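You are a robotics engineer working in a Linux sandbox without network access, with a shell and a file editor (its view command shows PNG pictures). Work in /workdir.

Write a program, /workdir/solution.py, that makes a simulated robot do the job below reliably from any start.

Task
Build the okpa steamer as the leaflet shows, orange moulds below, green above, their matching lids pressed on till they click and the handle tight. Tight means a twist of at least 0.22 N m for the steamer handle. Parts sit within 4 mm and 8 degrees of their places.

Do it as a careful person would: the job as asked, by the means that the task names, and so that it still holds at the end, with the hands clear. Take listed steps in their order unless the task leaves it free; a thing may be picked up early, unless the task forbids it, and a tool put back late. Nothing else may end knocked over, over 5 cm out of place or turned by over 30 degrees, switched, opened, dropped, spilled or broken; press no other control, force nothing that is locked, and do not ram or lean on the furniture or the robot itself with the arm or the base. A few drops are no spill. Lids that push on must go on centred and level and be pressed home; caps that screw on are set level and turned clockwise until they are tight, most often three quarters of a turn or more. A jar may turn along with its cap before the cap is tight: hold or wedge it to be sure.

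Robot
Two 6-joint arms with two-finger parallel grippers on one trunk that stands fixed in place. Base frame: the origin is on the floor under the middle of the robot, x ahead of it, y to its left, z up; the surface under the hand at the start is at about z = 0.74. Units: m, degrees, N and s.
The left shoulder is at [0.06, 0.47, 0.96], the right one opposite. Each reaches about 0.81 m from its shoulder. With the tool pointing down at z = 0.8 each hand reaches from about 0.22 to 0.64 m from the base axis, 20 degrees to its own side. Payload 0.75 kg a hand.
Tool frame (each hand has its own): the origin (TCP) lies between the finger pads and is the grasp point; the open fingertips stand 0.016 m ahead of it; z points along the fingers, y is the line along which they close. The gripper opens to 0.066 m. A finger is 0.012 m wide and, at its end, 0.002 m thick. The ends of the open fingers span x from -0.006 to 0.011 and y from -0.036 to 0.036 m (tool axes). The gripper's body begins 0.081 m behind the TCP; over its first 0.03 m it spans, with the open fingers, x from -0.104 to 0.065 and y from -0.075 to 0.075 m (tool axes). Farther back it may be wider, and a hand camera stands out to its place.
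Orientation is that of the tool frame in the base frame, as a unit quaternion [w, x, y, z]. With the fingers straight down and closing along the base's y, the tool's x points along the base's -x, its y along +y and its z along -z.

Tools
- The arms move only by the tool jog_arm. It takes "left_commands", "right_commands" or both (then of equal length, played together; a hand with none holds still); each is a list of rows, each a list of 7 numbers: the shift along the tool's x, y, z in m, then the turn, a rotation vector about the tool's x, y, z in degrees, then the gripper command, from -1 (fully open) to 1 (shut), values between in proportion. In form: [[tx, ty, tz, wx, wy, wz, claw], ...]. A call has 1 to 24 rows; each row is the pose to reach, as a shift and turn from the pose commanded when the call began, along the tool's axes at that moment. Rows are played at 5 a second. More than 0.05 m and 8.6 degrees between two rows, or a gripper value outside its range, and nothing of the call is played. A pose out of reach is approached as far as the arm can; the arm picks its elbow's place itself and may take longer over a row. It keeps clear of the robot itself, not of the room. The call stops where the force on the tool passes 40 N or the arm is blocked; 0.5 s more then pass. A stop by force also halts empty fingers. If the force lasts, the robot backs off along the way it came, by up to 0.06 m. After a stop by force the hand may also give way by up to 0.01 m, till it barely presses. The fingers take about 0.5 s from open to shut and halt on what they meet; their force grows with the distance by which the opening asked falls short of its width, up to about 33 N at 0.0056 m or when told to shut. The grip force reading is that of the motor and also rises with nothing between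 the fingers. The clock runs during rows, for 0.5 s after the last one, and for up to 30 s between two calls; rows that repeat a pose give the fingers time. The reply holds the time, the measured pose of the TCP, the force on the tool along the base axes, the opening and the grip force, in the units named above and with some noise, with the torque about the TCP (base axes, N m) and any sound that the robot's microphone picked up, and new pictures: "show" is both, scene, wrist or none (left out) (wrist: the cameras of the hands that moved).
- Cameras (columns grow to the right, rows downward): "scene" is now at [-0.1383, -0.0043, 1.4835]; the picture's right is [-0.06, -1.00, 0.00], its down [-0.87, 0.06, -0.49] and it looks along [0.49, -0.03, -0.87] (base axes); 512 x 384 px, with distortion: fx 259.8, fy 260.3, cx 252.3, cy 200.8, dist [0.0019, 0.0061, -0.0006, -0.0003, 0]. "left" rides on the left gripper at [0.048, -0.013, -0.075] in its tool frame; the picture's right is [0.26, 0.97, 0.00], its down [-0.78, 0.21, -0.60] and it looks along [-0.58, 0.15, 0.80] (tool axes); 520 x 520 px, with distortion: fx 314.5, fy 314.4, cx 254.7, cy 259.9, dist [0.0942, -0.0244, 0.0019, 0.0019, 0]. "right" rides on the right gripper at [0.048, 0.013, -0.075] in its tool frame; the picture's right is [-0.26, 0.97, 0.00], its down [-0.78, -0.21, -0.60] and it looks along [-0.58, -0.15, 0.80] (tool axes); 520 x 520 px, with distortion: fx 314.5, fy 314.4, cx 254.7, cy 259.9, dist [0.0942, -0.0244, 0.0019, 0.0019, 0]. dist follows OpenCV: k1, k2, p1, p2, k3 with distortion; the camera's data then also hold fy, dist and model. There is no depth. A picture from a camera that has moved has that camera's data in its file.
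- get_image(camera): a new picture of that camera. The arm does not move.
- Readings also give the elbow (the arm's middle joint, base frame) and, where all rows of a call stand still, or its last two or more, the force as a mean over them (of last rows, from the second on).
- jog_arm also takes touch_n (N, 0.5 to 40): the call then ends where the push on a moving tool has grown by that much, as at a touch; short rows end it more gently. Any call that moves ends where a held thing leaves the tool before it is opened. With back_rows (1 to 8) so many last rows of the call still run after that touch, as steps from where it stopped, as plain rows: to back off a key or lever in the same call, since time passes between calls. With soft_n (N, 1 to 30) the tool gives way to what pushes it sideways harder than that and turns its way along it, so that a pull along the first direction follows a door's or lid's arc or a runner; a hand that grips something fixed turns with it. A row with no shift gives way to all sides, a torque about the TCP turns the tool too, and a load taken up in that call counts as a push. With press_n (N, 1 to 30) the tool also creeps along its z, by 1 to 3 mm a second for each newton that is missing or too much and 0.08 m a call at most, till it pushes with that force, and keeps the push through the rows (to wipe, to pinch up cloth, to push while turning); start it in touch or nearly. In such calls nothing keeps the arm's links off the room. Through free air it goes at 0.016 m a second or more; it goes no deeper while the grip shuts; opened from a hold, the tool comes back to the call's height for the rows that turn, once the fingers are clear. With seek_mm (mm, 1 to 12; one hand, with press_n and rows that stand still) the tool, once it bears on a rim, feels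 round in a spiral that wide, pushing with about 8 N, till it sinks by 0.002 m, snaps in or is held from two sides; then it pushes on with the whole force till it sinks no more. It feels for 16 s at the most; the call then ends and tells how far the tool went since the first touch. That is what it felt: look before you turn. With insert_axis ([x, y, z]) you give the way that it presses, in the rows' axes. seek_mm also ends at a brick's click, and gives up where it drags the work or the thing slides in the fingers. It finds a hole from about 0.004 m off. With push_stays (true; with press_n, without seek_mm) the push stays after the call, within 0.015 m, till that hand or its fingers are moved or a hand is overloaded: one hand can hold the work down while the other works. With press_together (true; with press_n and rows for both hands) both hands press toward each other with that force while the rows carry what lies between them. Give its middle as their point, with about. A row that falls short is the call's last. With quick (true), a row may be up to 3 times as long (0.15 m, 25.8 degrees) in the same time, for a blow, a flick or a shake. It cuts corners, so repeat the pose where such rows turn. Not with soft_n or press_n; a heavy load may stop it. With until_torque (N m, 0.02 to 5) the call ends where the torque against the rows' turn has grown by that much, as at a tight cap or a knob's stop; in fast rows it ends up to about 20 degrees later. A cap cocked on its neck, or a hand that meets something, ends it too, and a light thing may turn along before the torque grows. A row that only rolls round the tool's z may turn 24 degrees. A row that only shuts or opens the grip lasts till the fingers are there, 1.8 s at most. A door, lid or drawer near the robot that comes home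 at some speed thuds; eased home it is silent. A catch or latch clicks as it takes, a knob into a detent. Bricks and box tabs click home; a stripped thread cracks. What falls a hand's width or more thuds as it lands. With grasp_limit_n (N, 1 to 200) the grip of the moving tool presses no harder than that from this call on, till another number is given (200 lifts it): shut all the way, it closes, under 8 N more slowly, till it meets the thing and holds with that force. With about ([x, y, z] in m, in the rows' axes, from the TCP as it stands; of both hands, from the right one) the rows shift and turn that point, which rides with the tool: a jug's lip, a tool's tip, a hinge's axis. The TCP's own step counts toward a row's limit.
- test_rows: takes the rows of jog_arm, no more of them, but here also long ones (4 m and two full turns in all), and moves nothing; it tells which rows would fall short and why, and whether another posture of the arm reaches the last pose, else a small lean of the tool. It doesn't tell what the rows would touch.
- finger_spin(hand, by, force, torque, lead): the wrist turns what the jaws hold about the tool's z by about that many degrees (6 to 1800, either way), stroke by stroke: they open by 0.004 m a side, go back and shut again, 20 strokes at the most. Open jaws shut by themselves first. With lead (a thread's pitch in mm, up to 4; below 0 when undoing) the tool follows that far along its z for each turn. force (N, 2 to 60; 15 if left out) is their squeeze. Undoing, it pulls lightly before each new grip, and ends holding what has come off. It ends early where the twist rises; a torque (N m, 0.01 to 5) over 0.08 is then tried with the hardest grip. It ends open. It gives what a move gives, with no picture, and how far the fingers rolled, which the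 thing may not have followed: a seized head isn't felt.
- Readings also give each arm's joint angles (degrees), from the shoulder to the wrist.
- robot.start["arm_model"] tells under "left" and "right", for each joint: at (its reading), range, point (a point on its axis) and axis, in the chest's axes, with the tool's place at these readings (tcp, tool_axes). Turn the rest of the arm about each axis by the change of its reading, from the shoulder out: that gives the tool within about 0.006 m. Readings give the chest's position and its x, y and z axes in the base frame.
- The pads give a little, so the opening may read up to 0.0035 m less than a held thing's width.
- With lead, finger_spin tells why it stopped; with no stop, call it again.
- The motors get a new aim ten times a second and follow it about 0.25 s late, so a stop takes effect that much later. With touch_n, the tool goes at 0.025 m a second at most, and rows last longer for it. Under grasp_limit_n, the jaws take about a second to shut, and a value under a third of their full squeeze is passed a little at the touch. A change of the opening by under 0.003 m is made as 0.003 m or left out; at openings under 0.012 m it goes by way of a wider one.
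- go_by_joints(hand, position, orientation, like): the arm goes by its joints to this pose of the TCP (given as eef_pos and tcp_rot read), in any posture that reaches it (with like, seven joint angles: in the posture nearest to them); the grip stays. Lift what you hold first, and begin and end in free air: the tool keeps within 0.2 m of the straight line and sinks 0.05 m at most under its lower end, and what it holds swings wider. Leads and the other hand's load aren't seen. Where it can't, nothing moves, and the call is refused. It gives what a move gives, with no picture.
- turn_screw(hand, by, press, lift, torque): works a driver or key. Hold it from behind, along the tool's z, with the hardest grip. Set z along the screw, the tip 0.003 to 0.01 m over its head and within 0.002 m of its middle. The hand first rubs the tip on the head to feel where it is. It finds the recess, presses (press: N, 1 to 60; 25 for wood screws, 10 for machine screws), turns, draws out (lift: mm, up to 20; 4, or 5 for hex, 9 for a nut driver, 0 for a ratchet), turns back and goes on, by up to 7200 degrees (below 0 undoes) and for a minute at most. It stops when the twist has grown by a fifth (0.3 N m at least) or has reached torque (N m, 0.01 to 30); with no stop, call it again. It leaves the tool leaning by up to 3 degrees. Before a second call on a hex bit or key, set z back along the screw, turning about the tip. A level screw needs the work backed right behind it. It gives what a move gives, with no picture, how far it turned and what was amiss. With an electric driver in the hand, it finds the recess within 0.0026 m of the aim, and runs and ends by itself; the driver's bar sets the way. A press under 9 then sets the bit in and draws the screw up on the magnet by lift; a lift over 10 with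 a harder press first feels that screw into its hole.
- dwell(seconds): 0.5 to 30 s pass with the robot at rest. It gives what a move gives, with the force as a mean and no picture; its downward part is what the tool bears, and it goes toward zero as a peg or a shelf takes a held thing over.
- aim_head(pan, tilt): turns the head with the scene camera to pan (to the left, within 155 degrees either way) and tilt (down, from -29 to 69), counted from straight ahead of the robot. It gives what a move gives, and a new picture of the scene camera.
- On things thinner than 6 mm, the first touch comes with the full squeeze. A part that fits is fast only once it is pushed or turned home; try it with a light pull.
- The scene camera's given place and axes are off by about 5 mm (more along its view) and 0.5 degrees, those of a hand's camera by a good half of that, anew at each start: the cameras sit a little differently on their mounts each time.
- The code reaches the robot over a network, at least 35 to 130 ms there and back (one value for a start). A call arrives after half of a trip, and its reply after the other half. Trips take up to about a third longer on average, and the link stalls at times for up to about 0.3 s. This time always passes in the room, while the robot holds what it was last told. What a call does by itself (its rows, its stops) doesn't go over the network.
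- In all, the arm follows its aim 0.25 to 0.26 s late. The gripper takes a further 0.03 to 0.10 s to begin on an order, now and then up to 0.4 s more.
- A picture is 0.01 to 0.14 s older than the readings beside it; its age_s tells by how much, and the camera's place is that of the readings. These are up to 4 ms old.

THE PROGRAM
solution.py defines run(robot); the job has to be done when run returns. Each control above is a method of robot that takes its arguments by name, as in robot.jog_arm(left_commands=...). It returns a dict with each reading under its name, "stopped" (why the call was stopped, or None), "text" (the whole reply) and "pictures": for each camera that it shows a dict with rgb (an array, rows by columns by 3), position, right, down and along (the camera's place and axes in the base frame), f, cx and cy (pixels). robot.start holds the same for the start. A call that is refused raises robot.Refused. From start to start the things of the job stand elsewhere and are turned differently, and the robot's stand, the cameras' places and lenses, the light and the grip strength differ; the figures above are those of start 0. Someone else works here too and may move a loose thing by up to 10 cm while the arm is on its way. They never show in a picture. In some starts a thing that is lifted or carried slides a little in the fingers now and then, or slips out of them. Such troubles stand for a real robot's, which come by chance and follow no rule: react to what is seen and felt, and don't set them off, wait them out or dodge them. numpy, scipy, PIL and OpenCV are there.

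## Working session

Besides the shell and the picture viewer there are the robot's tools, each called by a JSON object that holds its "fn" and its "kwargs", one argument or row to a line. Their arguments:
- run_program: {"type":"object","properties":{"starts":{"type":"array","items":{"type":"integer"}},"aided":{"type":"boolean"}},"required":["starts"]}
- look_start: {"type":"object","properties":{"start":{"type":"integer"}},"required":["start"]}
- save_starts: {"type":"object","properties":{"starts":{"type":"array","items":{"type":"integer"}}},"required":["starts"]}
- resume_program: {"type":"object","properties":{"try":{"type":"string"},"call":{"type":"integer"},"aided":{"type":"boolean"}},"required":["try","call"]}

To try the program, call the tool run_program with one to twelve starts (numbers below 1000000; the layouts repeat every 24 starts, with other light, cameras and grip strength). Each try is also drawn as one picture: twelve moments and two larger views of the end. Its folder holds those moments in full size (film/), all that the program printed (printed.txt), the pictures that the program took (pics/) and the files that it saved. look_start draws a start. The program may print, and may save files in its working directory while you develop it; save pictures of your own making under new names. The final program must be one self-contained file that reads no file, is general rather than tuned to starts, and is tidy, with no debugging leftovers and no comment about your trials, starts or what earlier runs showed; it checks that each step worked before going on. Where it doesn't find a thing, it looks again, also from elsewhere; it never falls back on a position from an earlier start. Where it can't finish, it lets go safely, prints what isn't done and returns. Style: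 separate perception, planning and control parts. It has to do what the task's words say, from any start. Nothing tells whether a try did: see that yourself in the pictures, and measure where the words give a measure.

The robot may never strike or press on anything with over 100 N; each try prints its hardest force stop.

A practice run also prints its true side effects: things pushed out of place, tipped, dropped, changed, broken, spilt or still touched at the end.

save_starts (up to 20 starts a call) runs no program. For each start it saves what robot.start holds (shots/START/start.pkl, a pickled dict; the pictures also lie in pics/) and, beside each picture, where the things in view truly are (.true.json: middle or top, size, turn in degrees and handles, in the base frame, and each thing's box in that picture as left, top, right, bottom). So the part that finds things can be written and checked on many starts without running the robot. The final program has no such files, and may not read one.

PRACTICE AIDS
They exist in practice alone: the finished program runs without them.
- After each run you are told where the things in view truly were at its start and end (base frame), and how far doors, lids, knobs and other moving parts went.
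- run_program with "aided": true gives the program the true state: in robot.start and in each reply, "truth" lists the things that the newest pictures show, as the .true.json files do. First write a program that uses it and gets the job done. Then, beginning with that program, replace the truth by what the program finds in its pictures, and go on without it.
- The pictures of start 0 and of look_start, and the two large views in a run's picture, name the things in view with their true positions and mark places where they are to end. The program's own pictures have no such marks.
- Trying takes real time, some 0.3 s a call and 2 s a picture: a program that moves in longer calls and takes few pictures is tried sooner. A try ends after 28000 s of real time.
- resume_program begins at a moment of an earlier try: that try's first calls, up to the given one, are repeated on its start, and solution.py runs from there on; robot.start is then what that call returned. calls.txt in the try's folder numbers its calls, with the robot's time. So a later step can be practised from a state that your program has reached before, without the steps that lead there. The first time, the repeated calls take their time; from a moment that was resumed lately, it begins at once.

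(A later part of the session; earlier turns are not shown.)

View /workdir/runs/023_start219/film.png

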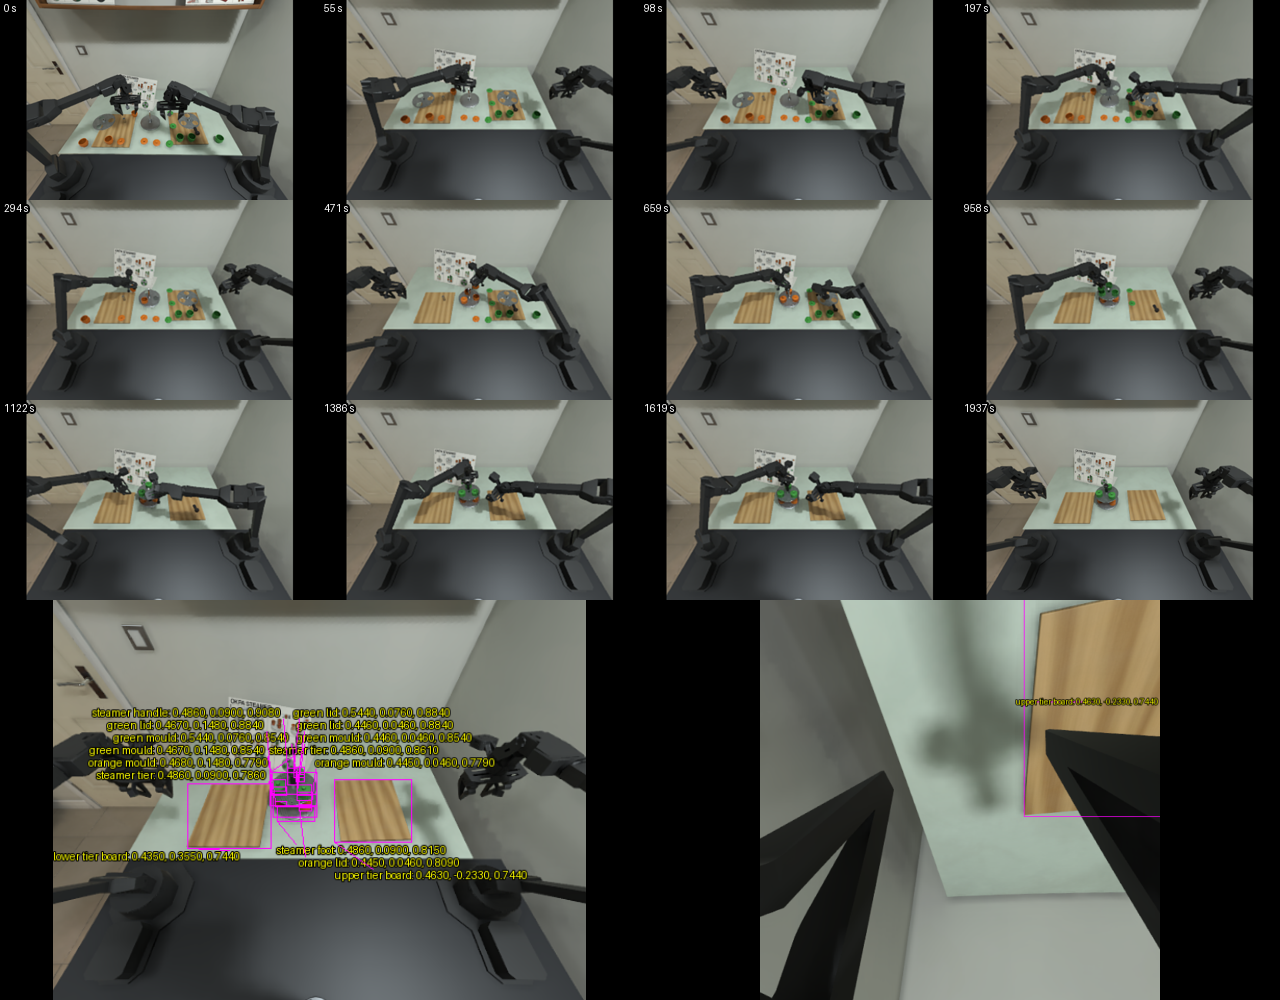

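```bash
cd /workdir && wc -l src/* && cat src/10_geometry.py 2>/dev/null | head -5; ls src
```

```text
   350 src/10_geometry.py
   223 src/20_vision.py
   464 src/30_world.py
   119 src/40_planning.py
   276 src/50_transfer.py
   205 src/60_control.py
   496 src/70_skills.py
   189 src/80_job.py
  2322 total
"""Build the okpa steamer with two arms.

The file has five sections: geometry and models, perception, planning, control, and the job itself.
Lengths are in metres and angles in radians, except in the tables of part sizes (millimetres).
A pose is a 4 x 4 matrix.  A part's own frame has its origin in the middle of its bottom and z up its axis.
10_geometry.py
20_vision.py
30_world.py
40_planning.py
50_transfer.py
60_control.py
70_skills.py
80_job.py
```

```bash
cd /workdir && cat src/10_geometry.py
```

```text
"""Build the okpa steamer with two arms.

The file has five sections: geometry and models, perception, planning, control, and the job itself.
Lengths are in metres and angles in radians, except in the tables of part sizes (millimetres).
A pose is a 4 x 4 matrix.  A part's own frame has its origin in the middle of its bottom and z up its axis.
"""
import copy
import itertools
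from collections import Counter
from functools import lru_cache

import cv2
import numpy as np
from scipy.spatial.transform import Rotation

# ======================================================================================================
# Geometry and models
# ======================================================================================================

MM = 1e-3
DEG = np.pi / 180
UP = np.array([0.0, 0.0, 1.0])
TABLE = 0.74
NEAREST_PART = 0.24  # parts lie farther ahead than this
SURE_TABLE = 0.29  # and from here on there is table under them
BOARD = 0.009
SIDES = ("left", "right")


def opposite(side):
    return SIDES[side == "left"]


def norm(v):
    return float(np.linalg.norm(v))


def unit(v):
    return v / np.maximum(np.linalg.norm(v, axis=-1, keepdims=True), 1e-12)


def wrap(angle, period=2 * np.pi):
    return (angle + period / 2) % period - period / 2


def skew(v):
    return np.array([[0, -v[2], v[1]], [v[2], 0, -v[0]], [-v[1], v[0], 0.0]])


def rot(vector):
    return cv2.Rodrigues(np.array(vector, float))[0]


def rotvec(R):
    return Rotation.from_matrix(R).as_rotvec()


def rot_y(a):
    c, s = np.cos(a), np.sin(a)
    return np.array([[c, 0, s], [0, 1.0, 0], [-s, 0, c]])


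def rot_z(a):
    c, s = np.cos(a), np.sin(a)
    return np.array([[c, -s, 0], [s, c, 0], [0, 0, 1.0]])


def rot_between(a, b):
    """The smallest rotation that takes direction a to direction b."""
    axis = np.cross(a, b)
    angle = np.arctan2(norm(axis), a @ b)
    return rot(angle * unit(axis if norm(axis) > 1e-9 else np.cross(a, [0.6, 0.8, 0.1])))


def pose(R=np.eye(3), p=(0, 0, 0)):
    T = np.eye(4)
    T[:3, :3], T[:3, 3] = R, p
    return T


def inverse(T):
    return pose(T[:3, :3].T, -T[:3, :3].T @ T[:3, 3])


def carry(T, points):
    return points @ T[:3, :3].T + T[:3, 3]


def nudge(T, step, turn=(0, 0, 0)):
    """T shifted, and turned about its own origin, both along the outer axes."""
    return pose(rot(turn) @ T[:3, :3], T[:3, 3] + step)


def raised(T, height):
    return nudge(T, UP * height)


def difference(A, B):
    """The shift and turn that nudge B into A."""
    return np.r_[A[:3, 3] - B[:3, 3], rotvec(A[:3, :3] @ B[:3, :3].T)]


def blend(A, B, share):
    d = difference(B, A) * share
    return nudge(A, d[:3], d[3:])


def tilt_of(T):
    return float(np.arccos(np.clip(T[2, 2], -1, 1)))


def yaw_of(T):
    return float(np.arctan2(T[1, 0] - T[0, 1], T[0, 0] + T[1, 1]))


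def spread(shift, turn):
    """A covariance for a pose from the deviations of its position and its orientation."""
    return np.diag(np.r_[np.ones(3) * shift, np.ones(3) * turn] ** 2)


def turned(covariance, R):
    B = np.kron(np.eye(2), R)
    return B @ covariance @ B.T


def lever(arm):
    """How a shift and turn of a body moves a point of it, at the end of this arm."""
    return np.block([[np.eye(3), -skew(arm)], [np.zeros((3, 3)), np.eye(3)]])


def leaning(yaw, lean):
    """A tool that points down, leaning its fingers out toward yaw, and closes along the level."""
    return rot_z(yaw) @ rot_y(-lean) @ np.diag([-1.0, 1.0, -1.0])


# ---- The arms ----------------------------------------------------------------------------------------

SHOULDER = {"left": np.array([0.06, 0.47, 0.96]), "right": np.array([0.06, -0.47, 0.96])}
UPPER_ARM = np.array([0.06, 0.0, 0.3])
UPPER_LENGTH, UPPER_BEND = np.hypot(0.06, 0.3), np.arctan2(0.06, 0.3)
FOREARM, HAND = 0.3, 0.2
JOINT_LOW = np.array([-80, -60, 28, -165, 6, -171]) * DEG
JOINT_HIGH = np.array([80, 69.5, 152, 165, 122, 171]) * DEG
TRUNK_FRONT = np.array(list(itertools.product([0.18], np.arange(-0.75, 0.76, 0.02), [0.79, 0.82, 0.85, 0.88])))
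JOINT_SIGNS = {"left": np.array([-1, 1, 1, -1, 1, -1]), "right": np.ones(6)}


def forward(side, q):
    """The tool's pose at the joint angles q, and each joint's axis and a point on it."""
    R0 = rot_z(q[0])
    R1 = R0 @ rot_y(q[1])
    R2 = R1 @ rot_y(q[2])
    R3 = R2 @ rot_z(q[3])
    R5 = R3 @ rot_y(q[4]) @ rot_z(q[5])
    shoulder = SHOULDER[side]
    elbow = shoulder + R1 @ UPPER_ARM
    wrist = elbow + FOREARM * R2[:, 2]
    axes = np.array([UP, R0[:, 1], R0[:, 1], R2[:, 2], R3[:, 1], R5[:, 2]])
    return pose(R5, wrist + HAND * R5[:, 2]), axes, np.array([shoulder, shoulder, elbow, wrist, wrist, wrist])


def jacobian(side, q, point):
    """How each joint shifts and turns a point that rides with the tool."""
    _, axes, points = forward(side, q)
    return np.vstack([np.cross(axes, point - points).T, axes.T])


def backward(side, T):
    """The joint angles, elbow up, that put the tool at T; None beyond the reach."""
    v = T[:3, 3] - HAND * T[:3, 2] - SHOULDER[side]
    c = (v @ v - UPPER_LENGTH ** 2 - FOREARM ** 2) / (2 * UPPER_LENGTH * FOREARM)
    if abs(c) > 1:
        return None
    bend = np.arccos(c)
    q0 = np.arctan2(v[1], v[0])
    q1 = np.arctan2(np.hypot(v[0], v[1]), v[2]) - UPPER_BEND
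    q1 -= np.arctan2(FOREARM * np.sin(bend), UPPER_LENGTH + FOREARM * c)
    q2 = bend + UPPER_BEND
    M = (rot_z(q0) @ rot_y(q1 + q2)).T @ T[:3, :3]
    return np.array([q0, q1, q2, np.arctan2(M[1, 2], M[0, 2]), np.arccos(np.clip(M[2, 2], -1, 1)),
                     np.arctan2(M[2, 1], -M[2, 0])])


def read_joints(side, reply):
    """Joint angles from a reply, refined by its finer reading of the tool's pose."""
    q = np.delete(reply[side + "_joint angles"], 2) * JOINT_SIGNS[side] * DEG
    w, x, y, z = reply[side + "_tcp_rot"]
    read = pose(Rotation.from_quat([x, y, z, w]).as_matrix(), reply[side + "_eef_pos"])
    weight = np.array([10, 10, 10, 1, 1, 1.0])
    A = np.vstack([jacobian(side, q, read[:3, 3]) * weight[:, None], np.eye(6)])
    b = np.r_[difference(read, forward(side, q)[0]) * weight, np.zeros(6)]
    return q + np.linalg.lstsq(A, b, rcond=None)[0]


# ---- The gripper -------------------------------------------------------------------------------------

FULL_OPENING = 0.066
CAMERA_MOUNT = {"left": pose(rot(np.array([-31.11, -24.0, 72.5]) * DEG), (0.0482, -0.0128, -0.0746)),
                "right": pose(rot(np.array([-25.64, -33.38, 100.87]) * DEG), (0.0482, 0.0128, -0.0746))}
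# Blocks between two rectangles (z, x from, x to, y from, y to); a finger's y counts from its pad.
FINGER = ((16, -1.33, 8.66, 0.04, 1.69), (-45, -22.96, 20.77, 5.94, 28.53))
KNUCKLE = ((-38, -21, 26, 1, 27), (-78, -21, 26, 1, 27))
BODY = [((-77, -19, 19, -78, 78), (-102, -19, 19, -78, 78)),  # the fingers' rail
        ((-100, -32, 32, -42, 42), (-230, -36, 36, -46, 46)),  # motor and wrist
        ((-88, -105, -20, -23, 23), (-135, -105, -20, -23, 23))]  # the block on its back
CAMERA_CASE = ((-70, 30, 63, 0, 26), (-100, 20, 66, 0, 26))
PAD = np.array([0.0035, 0.0, 0.010])  # the middle of the pads' tips, where things are held


def block(near, far, side=1, gap=0.0):
    corners = [(x, side * (y + gap / MM / 2), z) for z, x0, x1, y0, y1 in (near, far)
               for x, y in ((x0, y0), (x1, y0), (x1, y1), (x0, y1))]
    return np.array(corners) * MM


def finger_blocks(opening):
    return [block(*shape, side, opening) for shape in (FINGER, KNUCKLE) for side in (1, -1)]


def hand_blocks(side, opening):
    return finger_blocks(opening) + [block(*b) for b in BODY] + [block(*CAMERA_CASE, 1 if side == "right" else -1)]


# ---- The parts ---------------------------------------------------------------------------------------

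def surface_points(outline, spacing=0.008):
    points = []
    for a, b in zip(outline[:-1], outline[1:]):
        for r, h in np.linspace(a, b, int(norm(b - a) / spacing) + 1, endpoint=False):
            angles = np.linspace(0, 2 * np.pi, int(2 * np.pi * r / max(spacing, r / 6)) + 4, endpoint=False)
            points.append(np.column_stack([r * np.cos(angles), r * np.sin(angles), h + 0 * angles]))
    points = np.vstack(points)
    return points[np.unique(np.round(points / (0.5 * spacing)), axis=0, return_index=True)[1]]


class Shape:
    """A turned part.  Of its outline (radius, height), some corners show as rings and some walls as limbs."""

    def __init__(self, outline, rings, walls, holes=()):
        self.outline = np.array(outline, float) * MM
        self.rings, self.walls = rings, walls
        self.holes = np.array(holes).reshape(-1, 2) * MM
        self.radius, self.height = self.outline.max(axis=0)
        self.middle, self.surface = UP * self.height / 2, surface_points(self.outline)
        self.size = np.hypot(self.radius, self.height / 2)
        (r0, h0), (r1, h1) = self.outline[:-1].T, self.outline[1:].T
        h1 = np.where(h1 == h0, h0 + 1e-5, h1)
        self.slope = (r1 - r0) / (h1 - h0)
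        self.base, self.low, self.high = r0 - self.slope * h0, np.minimum(h0, h1), np.maximum(h0, h1)

    def depth(self, eye, rays):
        """How far each ray from the eye goes till it meets the part."""
        start, rise = self.base + self.slope * eye[2], self.slope * rays[:, 2:]
        a = (rays[:, :2] ** 2).sum(axis=1, keepdims=True) - rise ** 2
        b = rays[:, :2] @ eye[:2, None] - start * rise
        square = b * b - a * (eye[:2] @ eye[:2] - start ** 2)
        root = np.sqrt(np.maximum(square, 0))
        t = np.stack([-b - root, -b + root]) / np.where(a == 0, 1e-12, a)
        h = eye[2] + t * rays[:, 2:]
        hit = (square > 0) & (t > 0) & (h >= self.low) & (h <= self.high)
        for x, y in self.holes:
            hit &= np.hypot(eye[0] + t * rays[:, :1] - x, eye[1] + t * rays[:, 1:2] - y) > HOLE_RADIUS
        return np.where(hit, t, np.inf).min(axis=(0, 2))

    def contour(self, eye, step):
        """Points on the edges that the eye sees, their tangents, and on which side (if any) the part ends."""
        circles = [(0, 0, *self.outline[i]) for i in self.rings]
        circles += [(x, y, HOLE_RADIUS, PLATE) for x, y in self.holes]
        points, tangents = [], []
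        for x, y, r, h in circles:
            a = np.linspace(0, 2 * np.pi, int(np.clip(2 * np.pi * r / step, 6, 110)), endpoint=False)
            points.append(np.column_stack([x + r * np.cos(a), y + r * np.sin(a), h + 0 * a]))
            tangents.append(np.column_stack([-np.sin(a), np.cos(a), 0 * a]))
        for i in self.walls:
            cosine = (self.base[i] + self.slope[i] * eye[2]) / max(np.hypot(*eye[:2]), 1e-9)
            count = int(np.clip(round((self.high[i] - self.low[i]) / step), 1, 30))
            h = self.low[i] + (np.arange(count) + 0.5) / count * (self.high[i] - self.low[i])
            r = self.base[i] + self.slope[i] * h
            for sign in (1, -1) if abs(cosine) < 1 else ():
                a = np.arctan2(eye[1], eye[0]) + sign * np.arccos(cosine)
                points.append(np.column_stack([r * np.cos(a), r * np.sin(a), h]))
                tangents.append(np.tile([self.slope[i] * np.cos(a), self.slope[i] * np.sin(a), 1], (count, 1)))
        points, tangents = np.vstack(points), unit(np.vstack(tangents))
        sight = points - eye
        aside = 0.2 * MM * unit(np.cross(sight, tangents))
        beyond = self.depth(eye, unit(np.vstack([sight + aside, sight - aside]))).reshape(2, -1)
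        seen = beyond.max(axis=0) > np.linalg.norm(sight, axis=1) - 1.2 * MM
        outward = np.isinf(beyond[0]) * 1.0 - np.isinf(beyond[1])
        return points[seen], tangents[seen], outward[seen]


class Fingers:
    """The two fingers as a shape that can be fitted to a picture."""

    def __init__(self, opening):
        self.blocks = finger_blocks(opening)[:2]
        self.middle, self.size = np.zeros(3), 0.1

    def contour(self, eye, step):
        points, tangents, outward = [], [], []
        for corners in self.blocks:
            sight = (corners - eye) @ rot_between(UP, unit(corners.mean(axis=0) - eye))
            hull = cv2.convexHull((sight[:, :2] / sight[:, 2:]).astype(np.float32), returnPoints=False)[:, 0]
            for a, b in np.sort([hull, np.roll(hull, 1)], axis=0).T:
                if a < 4:
                    share = np.linspace(0.3, 0.7, 3) if b < 4 else np.linspace(0.03, 0.7, 20)
                    edge = corners[b] - corners[a]
                    side = np.cross(corners[a] - eye, edge) @ (corners[a] - corners.mean(axis=0))
                    points += list(corners[a] + share[:, None] * edge)
                    tangents += [unit(edge)] * len(share)
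                    outward += [np.sign(side)] * len(share)
        return np.array(points), np.array(tangents), np.array(outward)


HOLE_RADIUS, HOLE_CIRCLE, PLATE = 0.0257, 0.06, 0.0016
COLLAR, BEAD, PLUG = 0.034, 0.0219, 0.0068  # the heights at which the foot bears, and a mould and a lid rest
THREAD = 0.0065  # how far the handle is screwed down
FOOT = Shape([(0, 150), (3, 150), (3.75, 149), (3.75, 132), (4.9, 128.5), (4.9, 32), (13, 32), (13, 5.6),
              (88, 3.6), (88, 0), (0, 0)], rings=[1, 6, 7, 8], walls=[2, 4, 6])
TIER = Shape([(5.35, 0), (5.35, 25), (13, 25), (13, 1.6), (95, 1.6), (95, 0), (5.35, 0)], rings=[1, 2, 3, 4],
             walls=[2], holes=[rot_z(k * 120 * DEG)[:2, 0] * HOLE_CIRCLE / MM for k in range(3)])
MOULD = Shape([(0, 3), (18.8, 3), (24.2, 23.9), (24.2, 48), (27.05, 48), (27.05, 22.9), (28.5, 22.9),
               (28.5, 21.9), (23.5, 21.9), (21.3, 0), (0, 0)], rings=[3, 4, 6, 7, 9], walls=[4, 8])
LID = Shape([(0, 24), (8, 24), (9, 23), (8, 11), (28, 9.8), (28, 6.8), (24, 6.8), (20, 0), (0, 0)],
            rings=[2, 3, 4, 5, 7], walls=[2, 6])
SPACER = Shape([(5.3, 0), (5.3, 50), (11, 50), (11, 0), (5.3, 0)], rings=[0, 1, 2, 3], walls=[2])
HANDLE = Shape([(0, 68.6), (13.6, 68.6), (17.5, 64.7), (17.5, 50.6), (11.3, 44.7), (8.4, 44.7), (11.5, 22.4),
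                (11.5, 0), (0, 0)], rings=[1, 2, 3, 7], walls=[1, 2, 3, 5, 6])

# The room that the steamer will take up once its lower tier is filled, and once its upper one is.
HALF_STEAMER = Shape([(0, 81), (69, 81), (88, 70), (88, 36), (95, 36), (95, 0)], rings=[], walls=[])
FULL_STEAMER = Shape([(0, 156), (69, 156), (88, 145), (88, 111), (95, 111), (95, 0)], rings=[], walls=[])

# Each kind of part, in the leaflet's order: its shape, the tint that sets it off, and how many there are.
KINDS = {"foot": (FOOT, None, 1), "tier": (TIER, None, 2),
         "orange mould": (MOULD, "orange", 3), "orange lid": (LID, "orange", 3), "spacer": (SPACER, None, 1),
         "green mould": (MOULD, "green", 3), "green lid": (LID, "green", 3), "handle": (HANDLE, "dark", 1)}


def spun_like(shape, T, like):
    """T turned about its own axis, as far as the shape looks the same, to lie nearest to like."""
    angle = yaw_of(inverse(T) @ like)
    if len(shape.holes):
        angle -= wrap(angle, 120 * DEG)
    return T @ pose(rot_z(angle))


def lowest(shape, T):
    return float(carry(T, shape.surface)[:, 2].min())
```

```bash
cd /workdir && cat src/20_vision.py
```

```text
# ======================================================================================================
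# Perception
# ======================================================================================================

def sample(image, u):
    u = u.astype(np.float32)
    return cv2.remap(image, u[..., 0], u[..., 1], cv2.INTER_LINEAR, borderMode=cv2.BORDER_REPLICATE)


def gradients(image):
    return cv2.Sobel(image, -1, 1, 0, scale=1 / 8), cv2.Sobel(image, -1, 0, 1, scale=1 / 8)


class View:
    """One picture with its lens.  It finds and fits shapes; poses are in the camera's frame."""

    def __init__(self, picture):
        self.pixels = picture["rgb"]
        self.focal = np.array([picture["f"], picture.get("fy", picture["f"])])
        self.centre = np.array([picture["cx"], picture["cy"]])
        self.lens = picture.get("dist", np.zeros(5))
        self.free = np.zeros(self.pixels.shape[:2], np.uint8)
        self.free[3:-3, 3:-3] = 1

    @property
    @lru_cache(maxsize=2)
    def rgb(self):
        return cv2.GaussianBlur(self.pixels.astype(np.float32), (0, 0), 0.6)

    @property
    @lru_cache(maxsize=2)
    def blown(self):
        return cv2.erode((self.rgb.min(axis=2) > 246).astype(np.float32), np.ones((3, 3)))

    @property
    @lru_cache(maxsize=2)
    def tints(self):
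        red, green, blue = cv2.split(np.log(self.rgb + 14))
        return {"orange": np.maximum(red - 0.6 * green - 0.4 * blue, 0),
                "green": np.maximum(green - np.maximum(red, blue), 0), "dark": -0.5 * np.maximum(red, green)}

    def project(self, P):
        k1, k2, p1, p2, k3 = self.lens
        x, y = np.clip(P[..., :2] / np.maximum(P[..., 2:], 1e-4), -1.5, 1.5).T
        r = np.minimum(x * x + y * y, 2.0)
        gain = 1 + r * (k1 + r * (k2 + r * k3))
        bent = [x * gain + 2 * p1 * x * y + p2 * (r + 2 * x * x), y * gain + p1 * (r + 2 * y * y) + 2 * p2 * x * y]
        return np.array(bent).T * self.focal + self.centre

    def ray(self, pixel):
        flat = (pixel - self.centre) / self.focal
        for _ in range(5):
            flat = flat + (pixel - self.project(np.r_[flat, 1])) / self.focal
        return unit(np.r_[flat, 1])

    def shows(self, u):
        x, y = np.clip(np.round(u), 0, np.array(self.free.shape[::-1]) - 1).astype(int).T
        return self.free[y, x] > 0

    def hide(self, corners, margin=3):
        """Leave out what lies behind the convex body with these corners."""
        share = np.linspace(0, 1, 12)[:, None, None, None]
        P = (corners[:, None] * share + corners[None] * (1 - share)).reshape(-1, 3)
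        P = P[(np.abs(P[:, :2]).max(axis=1) < 1.5 * P[:, 2])]
        if len(P):
            hull = cv2.convexHull(np.round(self.project(P)).astype(np.int32))
            cv2.fillConvexPoly(self.free, hull, 0)
            cv2.polylines(self.free, [hull], True, 0, 2 * margin)

    def outline(self, shape, T, others=(), pixels=5.0, whole=False):
        """The shape's edge points that should show, with their pixels, normals and outward sides.

        Each of the others is a shape, its pose, and whether it has the same tint.
        """
        step = pixels * norm(carry(T, shape.middle)) / self.focal[0]
        X, tangents, outward = shape.contour(inverse(T)[:3, 3], step)
        P = carry(T, X)
        u = self.project(P)
        along = unit(self.project(P + 1e-4 * tangents @ T[:3, :3].T) - u)
        keep = (P[:, 2] > 0.02) & (self.shows(u) | whole)
        for other, place, alike in others:
            middle = carry(place, other.middle)
            near = keep & (np.linalg.norm(np.cross(unit(P), middle), axis=1) < other.size)
            if near.any():
                behind = other.depth(inverse(place)[:3, 3], unit(P[near]) @ place[:3, :3])
                keep[near] = behind > np.linalg.norm(P[near], axis=1) - 2 * MM
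                outward[near] *= ~(alike & np.isfinite(behind))
        return X[keep], u[keep], (along[:, ::-1] * [-1, 1])[keep], outward[keep], keep.mean()

    @lru_cache(maxsize=4)
    def field(self, tint, blur):
        """Per pixel: the doubled direction of its edge, and the way in which the tint falls off."""
        gx, gy = gradients(cv2.GaussianBlur(self.rgb, (0, 0), 0.5 * blur))
        doubled = np.dstack([(gx * gx - gy * gy).sum(axis=2), 2 * (gx * gy).sum(axis=2)])
        doubled /= np.linalg.norm(doubled, axis=2, keepdims=True) + 45 / blur ** 2
        falling = np.zeros_like(doubled)
        if tint:
            falling = -np.dstack(gradients(cv2.GaussianBlur(self.tints[tint], (0, 0), 0.5 * blur + 0.3)))
            falling /= np.linalg.norm(falling, axis=2, keepdims=True) + 0.05 / blur
        field = np.dstack([doubled, falling]) * self.free[..., None]
        return cv2.GaussianBlur(field.astype(np.float32), (0, 0), 0.6 * blur)

    def slide(self, shape, tint, T, reach, others=()):
        """Slide the outline over the picture by up to reach pixels: the best score and the pose there."""
        middle = carry(T, shape.middle)
        size = self.focal[0] * shape.size / norm(middle)
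        blur = 1 if size < 30 else 2 if size < 70 else 3
        X, u, n, outward, _ = self.outline(shape, T, others, max(2.5, size / 9), whole=True)
        if len(u) < 8:
            return 0.0, T
        weights = np.column_stack([n[:, 0] ** 2 - n[:, 1] ** 2, 2 * n[:, 0] * n[:, 1], n * outward[:, None]])
        if tint:
            weights[:, :2] *= 0.25
        steps = np.arange(-(reach // blur), reach // blur + 1) * blur
        grid = np.stack(np.meshgrid(steps, steps), axis=-1).reshape(-1, 2)
        values = cv2.remap(self.field(tint, blur), (u[:, None] + grid).astype(np.float32), None, cv2.INTER_LINEAR)
        score = np.einsum("igc,ic->g", values, weights.astype(np.float32))
        score /= np.abs(outward).sum() + 0.25 * len(u) + 3 if tint else len(u) + 3
        best = score.argmax()
        centre = u.mean(axis=0)
        return score[best], pose(rot_between(self.ray(centre), self.ray(centre + grid[best]))) @ T

    def tinted(self, shape, tint, T, others):
        """For points just inside the shape's outline, whether the picture has this tint there."""
        _, u, n, outward, _ = self.outline(shape, T, others, 2)
        inside = (u - 2.5 * n * outward[:, None])[outward != 0]
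        faint = 0.08 + np.median(self.tints[tint])
        return list(sample(self.tints[tint], inside[None])[0] > faint) if len(inside) else []

    def edges(self, tint, u, n, outward, reach):
        """For each outline point, how far along its normal the likeliest edge lies, and how clear it is."""
        s = np.arange(-reach - 1.5, reach + 1.51, 0.5)
        line = u[:, None] + s[:, None] * n[:, None]
        lines = np.concatenate([line + k * (n[:, ::-1] * [-1, 1])[:, None] for k in (-1.5, 0, 1.5)])
        colour = sample(self.rgb, lines).reshape(3, len(u), -1, 3).mean(axis=0)
        change = np.linalg.norm(colour[:, 3:-1] - colour[:, 1:-3], axis=2)
        before, peak, after = change[:, :-2], change[:, 1:-1], change[:, 2:]
        clear = np.where((peak >= before) & (peak > after), np.clip((peak - 2) / 10, 0, 1), 0)
        if tint:
            level = sample(self.tints[tint], lines).reshape(3, len(u), -1).mean(axis=0)
            fall = (level[:, :-6] - level[:, 6:]) * outward[:, None]
            clear *= np.where(outward[:, None] != 0, np.clip(fall / 0.12, 0, 1), 1)
        merit = clear * np.minimum(peak, 40) ** 0.35 * np.exp(-(s[3:-3] / reach) ** 2)
        i, j = np.arange(len(u)), merit.argmax(axis=1)
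        a, b, c = before[i, j], peak[i, j], after[i, j]
        offset = s[3:-3][j] + 0.25 * (a - c) / np.minimum(a - 2 * b + c, -1e-6)
        return np.where(clear[i, j] > 0, offset, 0), clear[i, j]

    def fit(self, shape, tint, T, doubt, reaches, others=()):
        """Pull the outline onto the picture's edges, from T and within doubt (a covariance)."""
        first, prior = T, np.linalg.inv(doubt)
        size = self.focal[0] * shape.size / norm(carry(T, shape.middle))
        for reach in reaches:
            X, u, n, outward, share = self.outline(shape, T, others, np.clip(size / 12, 2, 5))
            if len(u) < 10:
                return None
            offset, clear = self.edges(tint, u, n, outward, reach)
            found = u + offset[:, None] * n
            for scale in (0.45 * reach, 0.3 * reach, 0.25 * reach):
                P = carry(T, X)
                miss = ((found - self.project(P)) * n).sum(axis=1)
                G = np.column_stack([n, -(n * P[:, :2]).sum(axis=1) / P[:, 2]]) * self.focal[0] / P[:, 2:]
                J = np.hstack([G, np.cross(P - T[:3, 3], G)])
                weight = clear / (1 + (miss / scale) ** 2) / max(scale, 0.8) ** 2
                information, pull = J.T @ (J * weight[:, None]), J.T @ (weight * miss)
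                step = np.linalg.solve(information + prior, pull + prior @ difference(first, T))
                T = nudge(T, step[:3], step[3:])
        match = np.minimum(2 * clear, 1) * np.exp(-(miss / (0.8 + size / 250)) ** 2)
        counts = 1.0 + (outward != 0) if tint else 1 - 0.7 * sample(self.blown, u[None])[0]
        covariance = np.linalg.inv(information + np.linalg.inv(spread(0.04, 30 * DEG)))
        remainder = covariance @ (pull - information @ step)
        return Fit(T, remainder, covariance, np.average(match, weights=counts), len(u), share)

    def locate(self, shape, tint, T, doubt, others=()):
        """Fits of a shape that is expected at T, from as many poses as the doubt calls for."""
        distance = norm(carry(T, shape.middle))
        shift = np.sqrt(np.linalg.eigvalsh(doubt[:3, :3])[-1])
        reach = int(np.clip(3 * shift * self.focal[0] / distance + 8, 0, 75))
        own = np.sqrt(np.diag(turned(doubt, T[:3, :3].T))[3:])
        turns = [np.zeros(3)] + [rot_z(k * 60 * DEG)[0] * tilt for tilt in (7 * DEG, 20 * DEG) for k in range(6)
                                 if own[:2].max() > 0.4 * tilt]
        if len(shape.holes):
            turns += [UP * k * 10 * DEG for k in range(-5, 7) if 0 < abs(k * 10 * DEG) < 2.5 * own[2]]
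        about = pose(p=shape.middle)
        starts = [self.slide(shape, tint, T @ about @ pose(rot(turn)) @ inverse(about), reach, others)
                  for turn in turns]
        starts = [start for _, start in sorted(starts, key=lambda s: -s[0])[:5]] + [T]
        doubt = 3 * doubt + spread(2 * MM, 2 * DEG)
        wide = np.clip(self.focal[0] * shape.size / distance / 8, 3, 9)
        fits = [self.fit(shape, tint, start, doubt, (wide, 0.7 * wide, 0.4 * wide + 1, 2.5, 2), others)
                for start in starts]
        return list(filter(None, fits + [self.fit(shape, tint, T, doubt / 3, (3, 2.5, 2), others)]))


class Fit:
    """A fitted pose, with the share of the outline that matched (quality) and the share that showed.

    T plus remainder is what the picture alone says, and covariance is how sure that is.
    """

    def __init__(self, T, remainder, covariance, quality, count, share):
        self.T, self.remainder, self.covariance = T, remainder, covariance
        self.quality, self.count, self.share = quality, count, share

    def measurement(self, shape, camera, expected):
        """The difference from the expected pose and its covariance, in the frame that camera is given in."""
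        distance = norm(self.T[:3, 3])
        sight = np.r_[self.T[:3, 3], 0, 0, 0]
        floor = spread(0.2 * MM + 0.002 * distance, 0.4 * DEG) + np.outer(sight, sight) * 0.006 ** 2
        seen = spun_like(shape, camera @ nudge(self.T, self.remainder[:3], self.remainder[3:]), expected)
        return difference(seen, expected), turned(2 * self.covariance + floor, camera[:3, :3])


def measure_mount(side, reply):
    """Where the hand's camera truly sits, from where the open fingers show in its picture."""
    view, fingers = View(reply["pictures"][side]), Fingers(reply[side + "_grip_width"])
    nominal = inverse(CAMERA_MOUNT[side])
    fits = [view.fit(fingers, "dark", nudge(nominal, np.array([x, y, 0]) * 3 * MM), spread(5 * MM, 0.15 * DEG),
                     (30, 20, 12, 6, 3, 2)) for x, y in ((0, 0), (1, 1), (1, -1), (-1, 1), (-1, -1))]
    best = max(filter(None, fits), key=lambda fit: fit.quality)
    return inverse(best.T), best.quality
```

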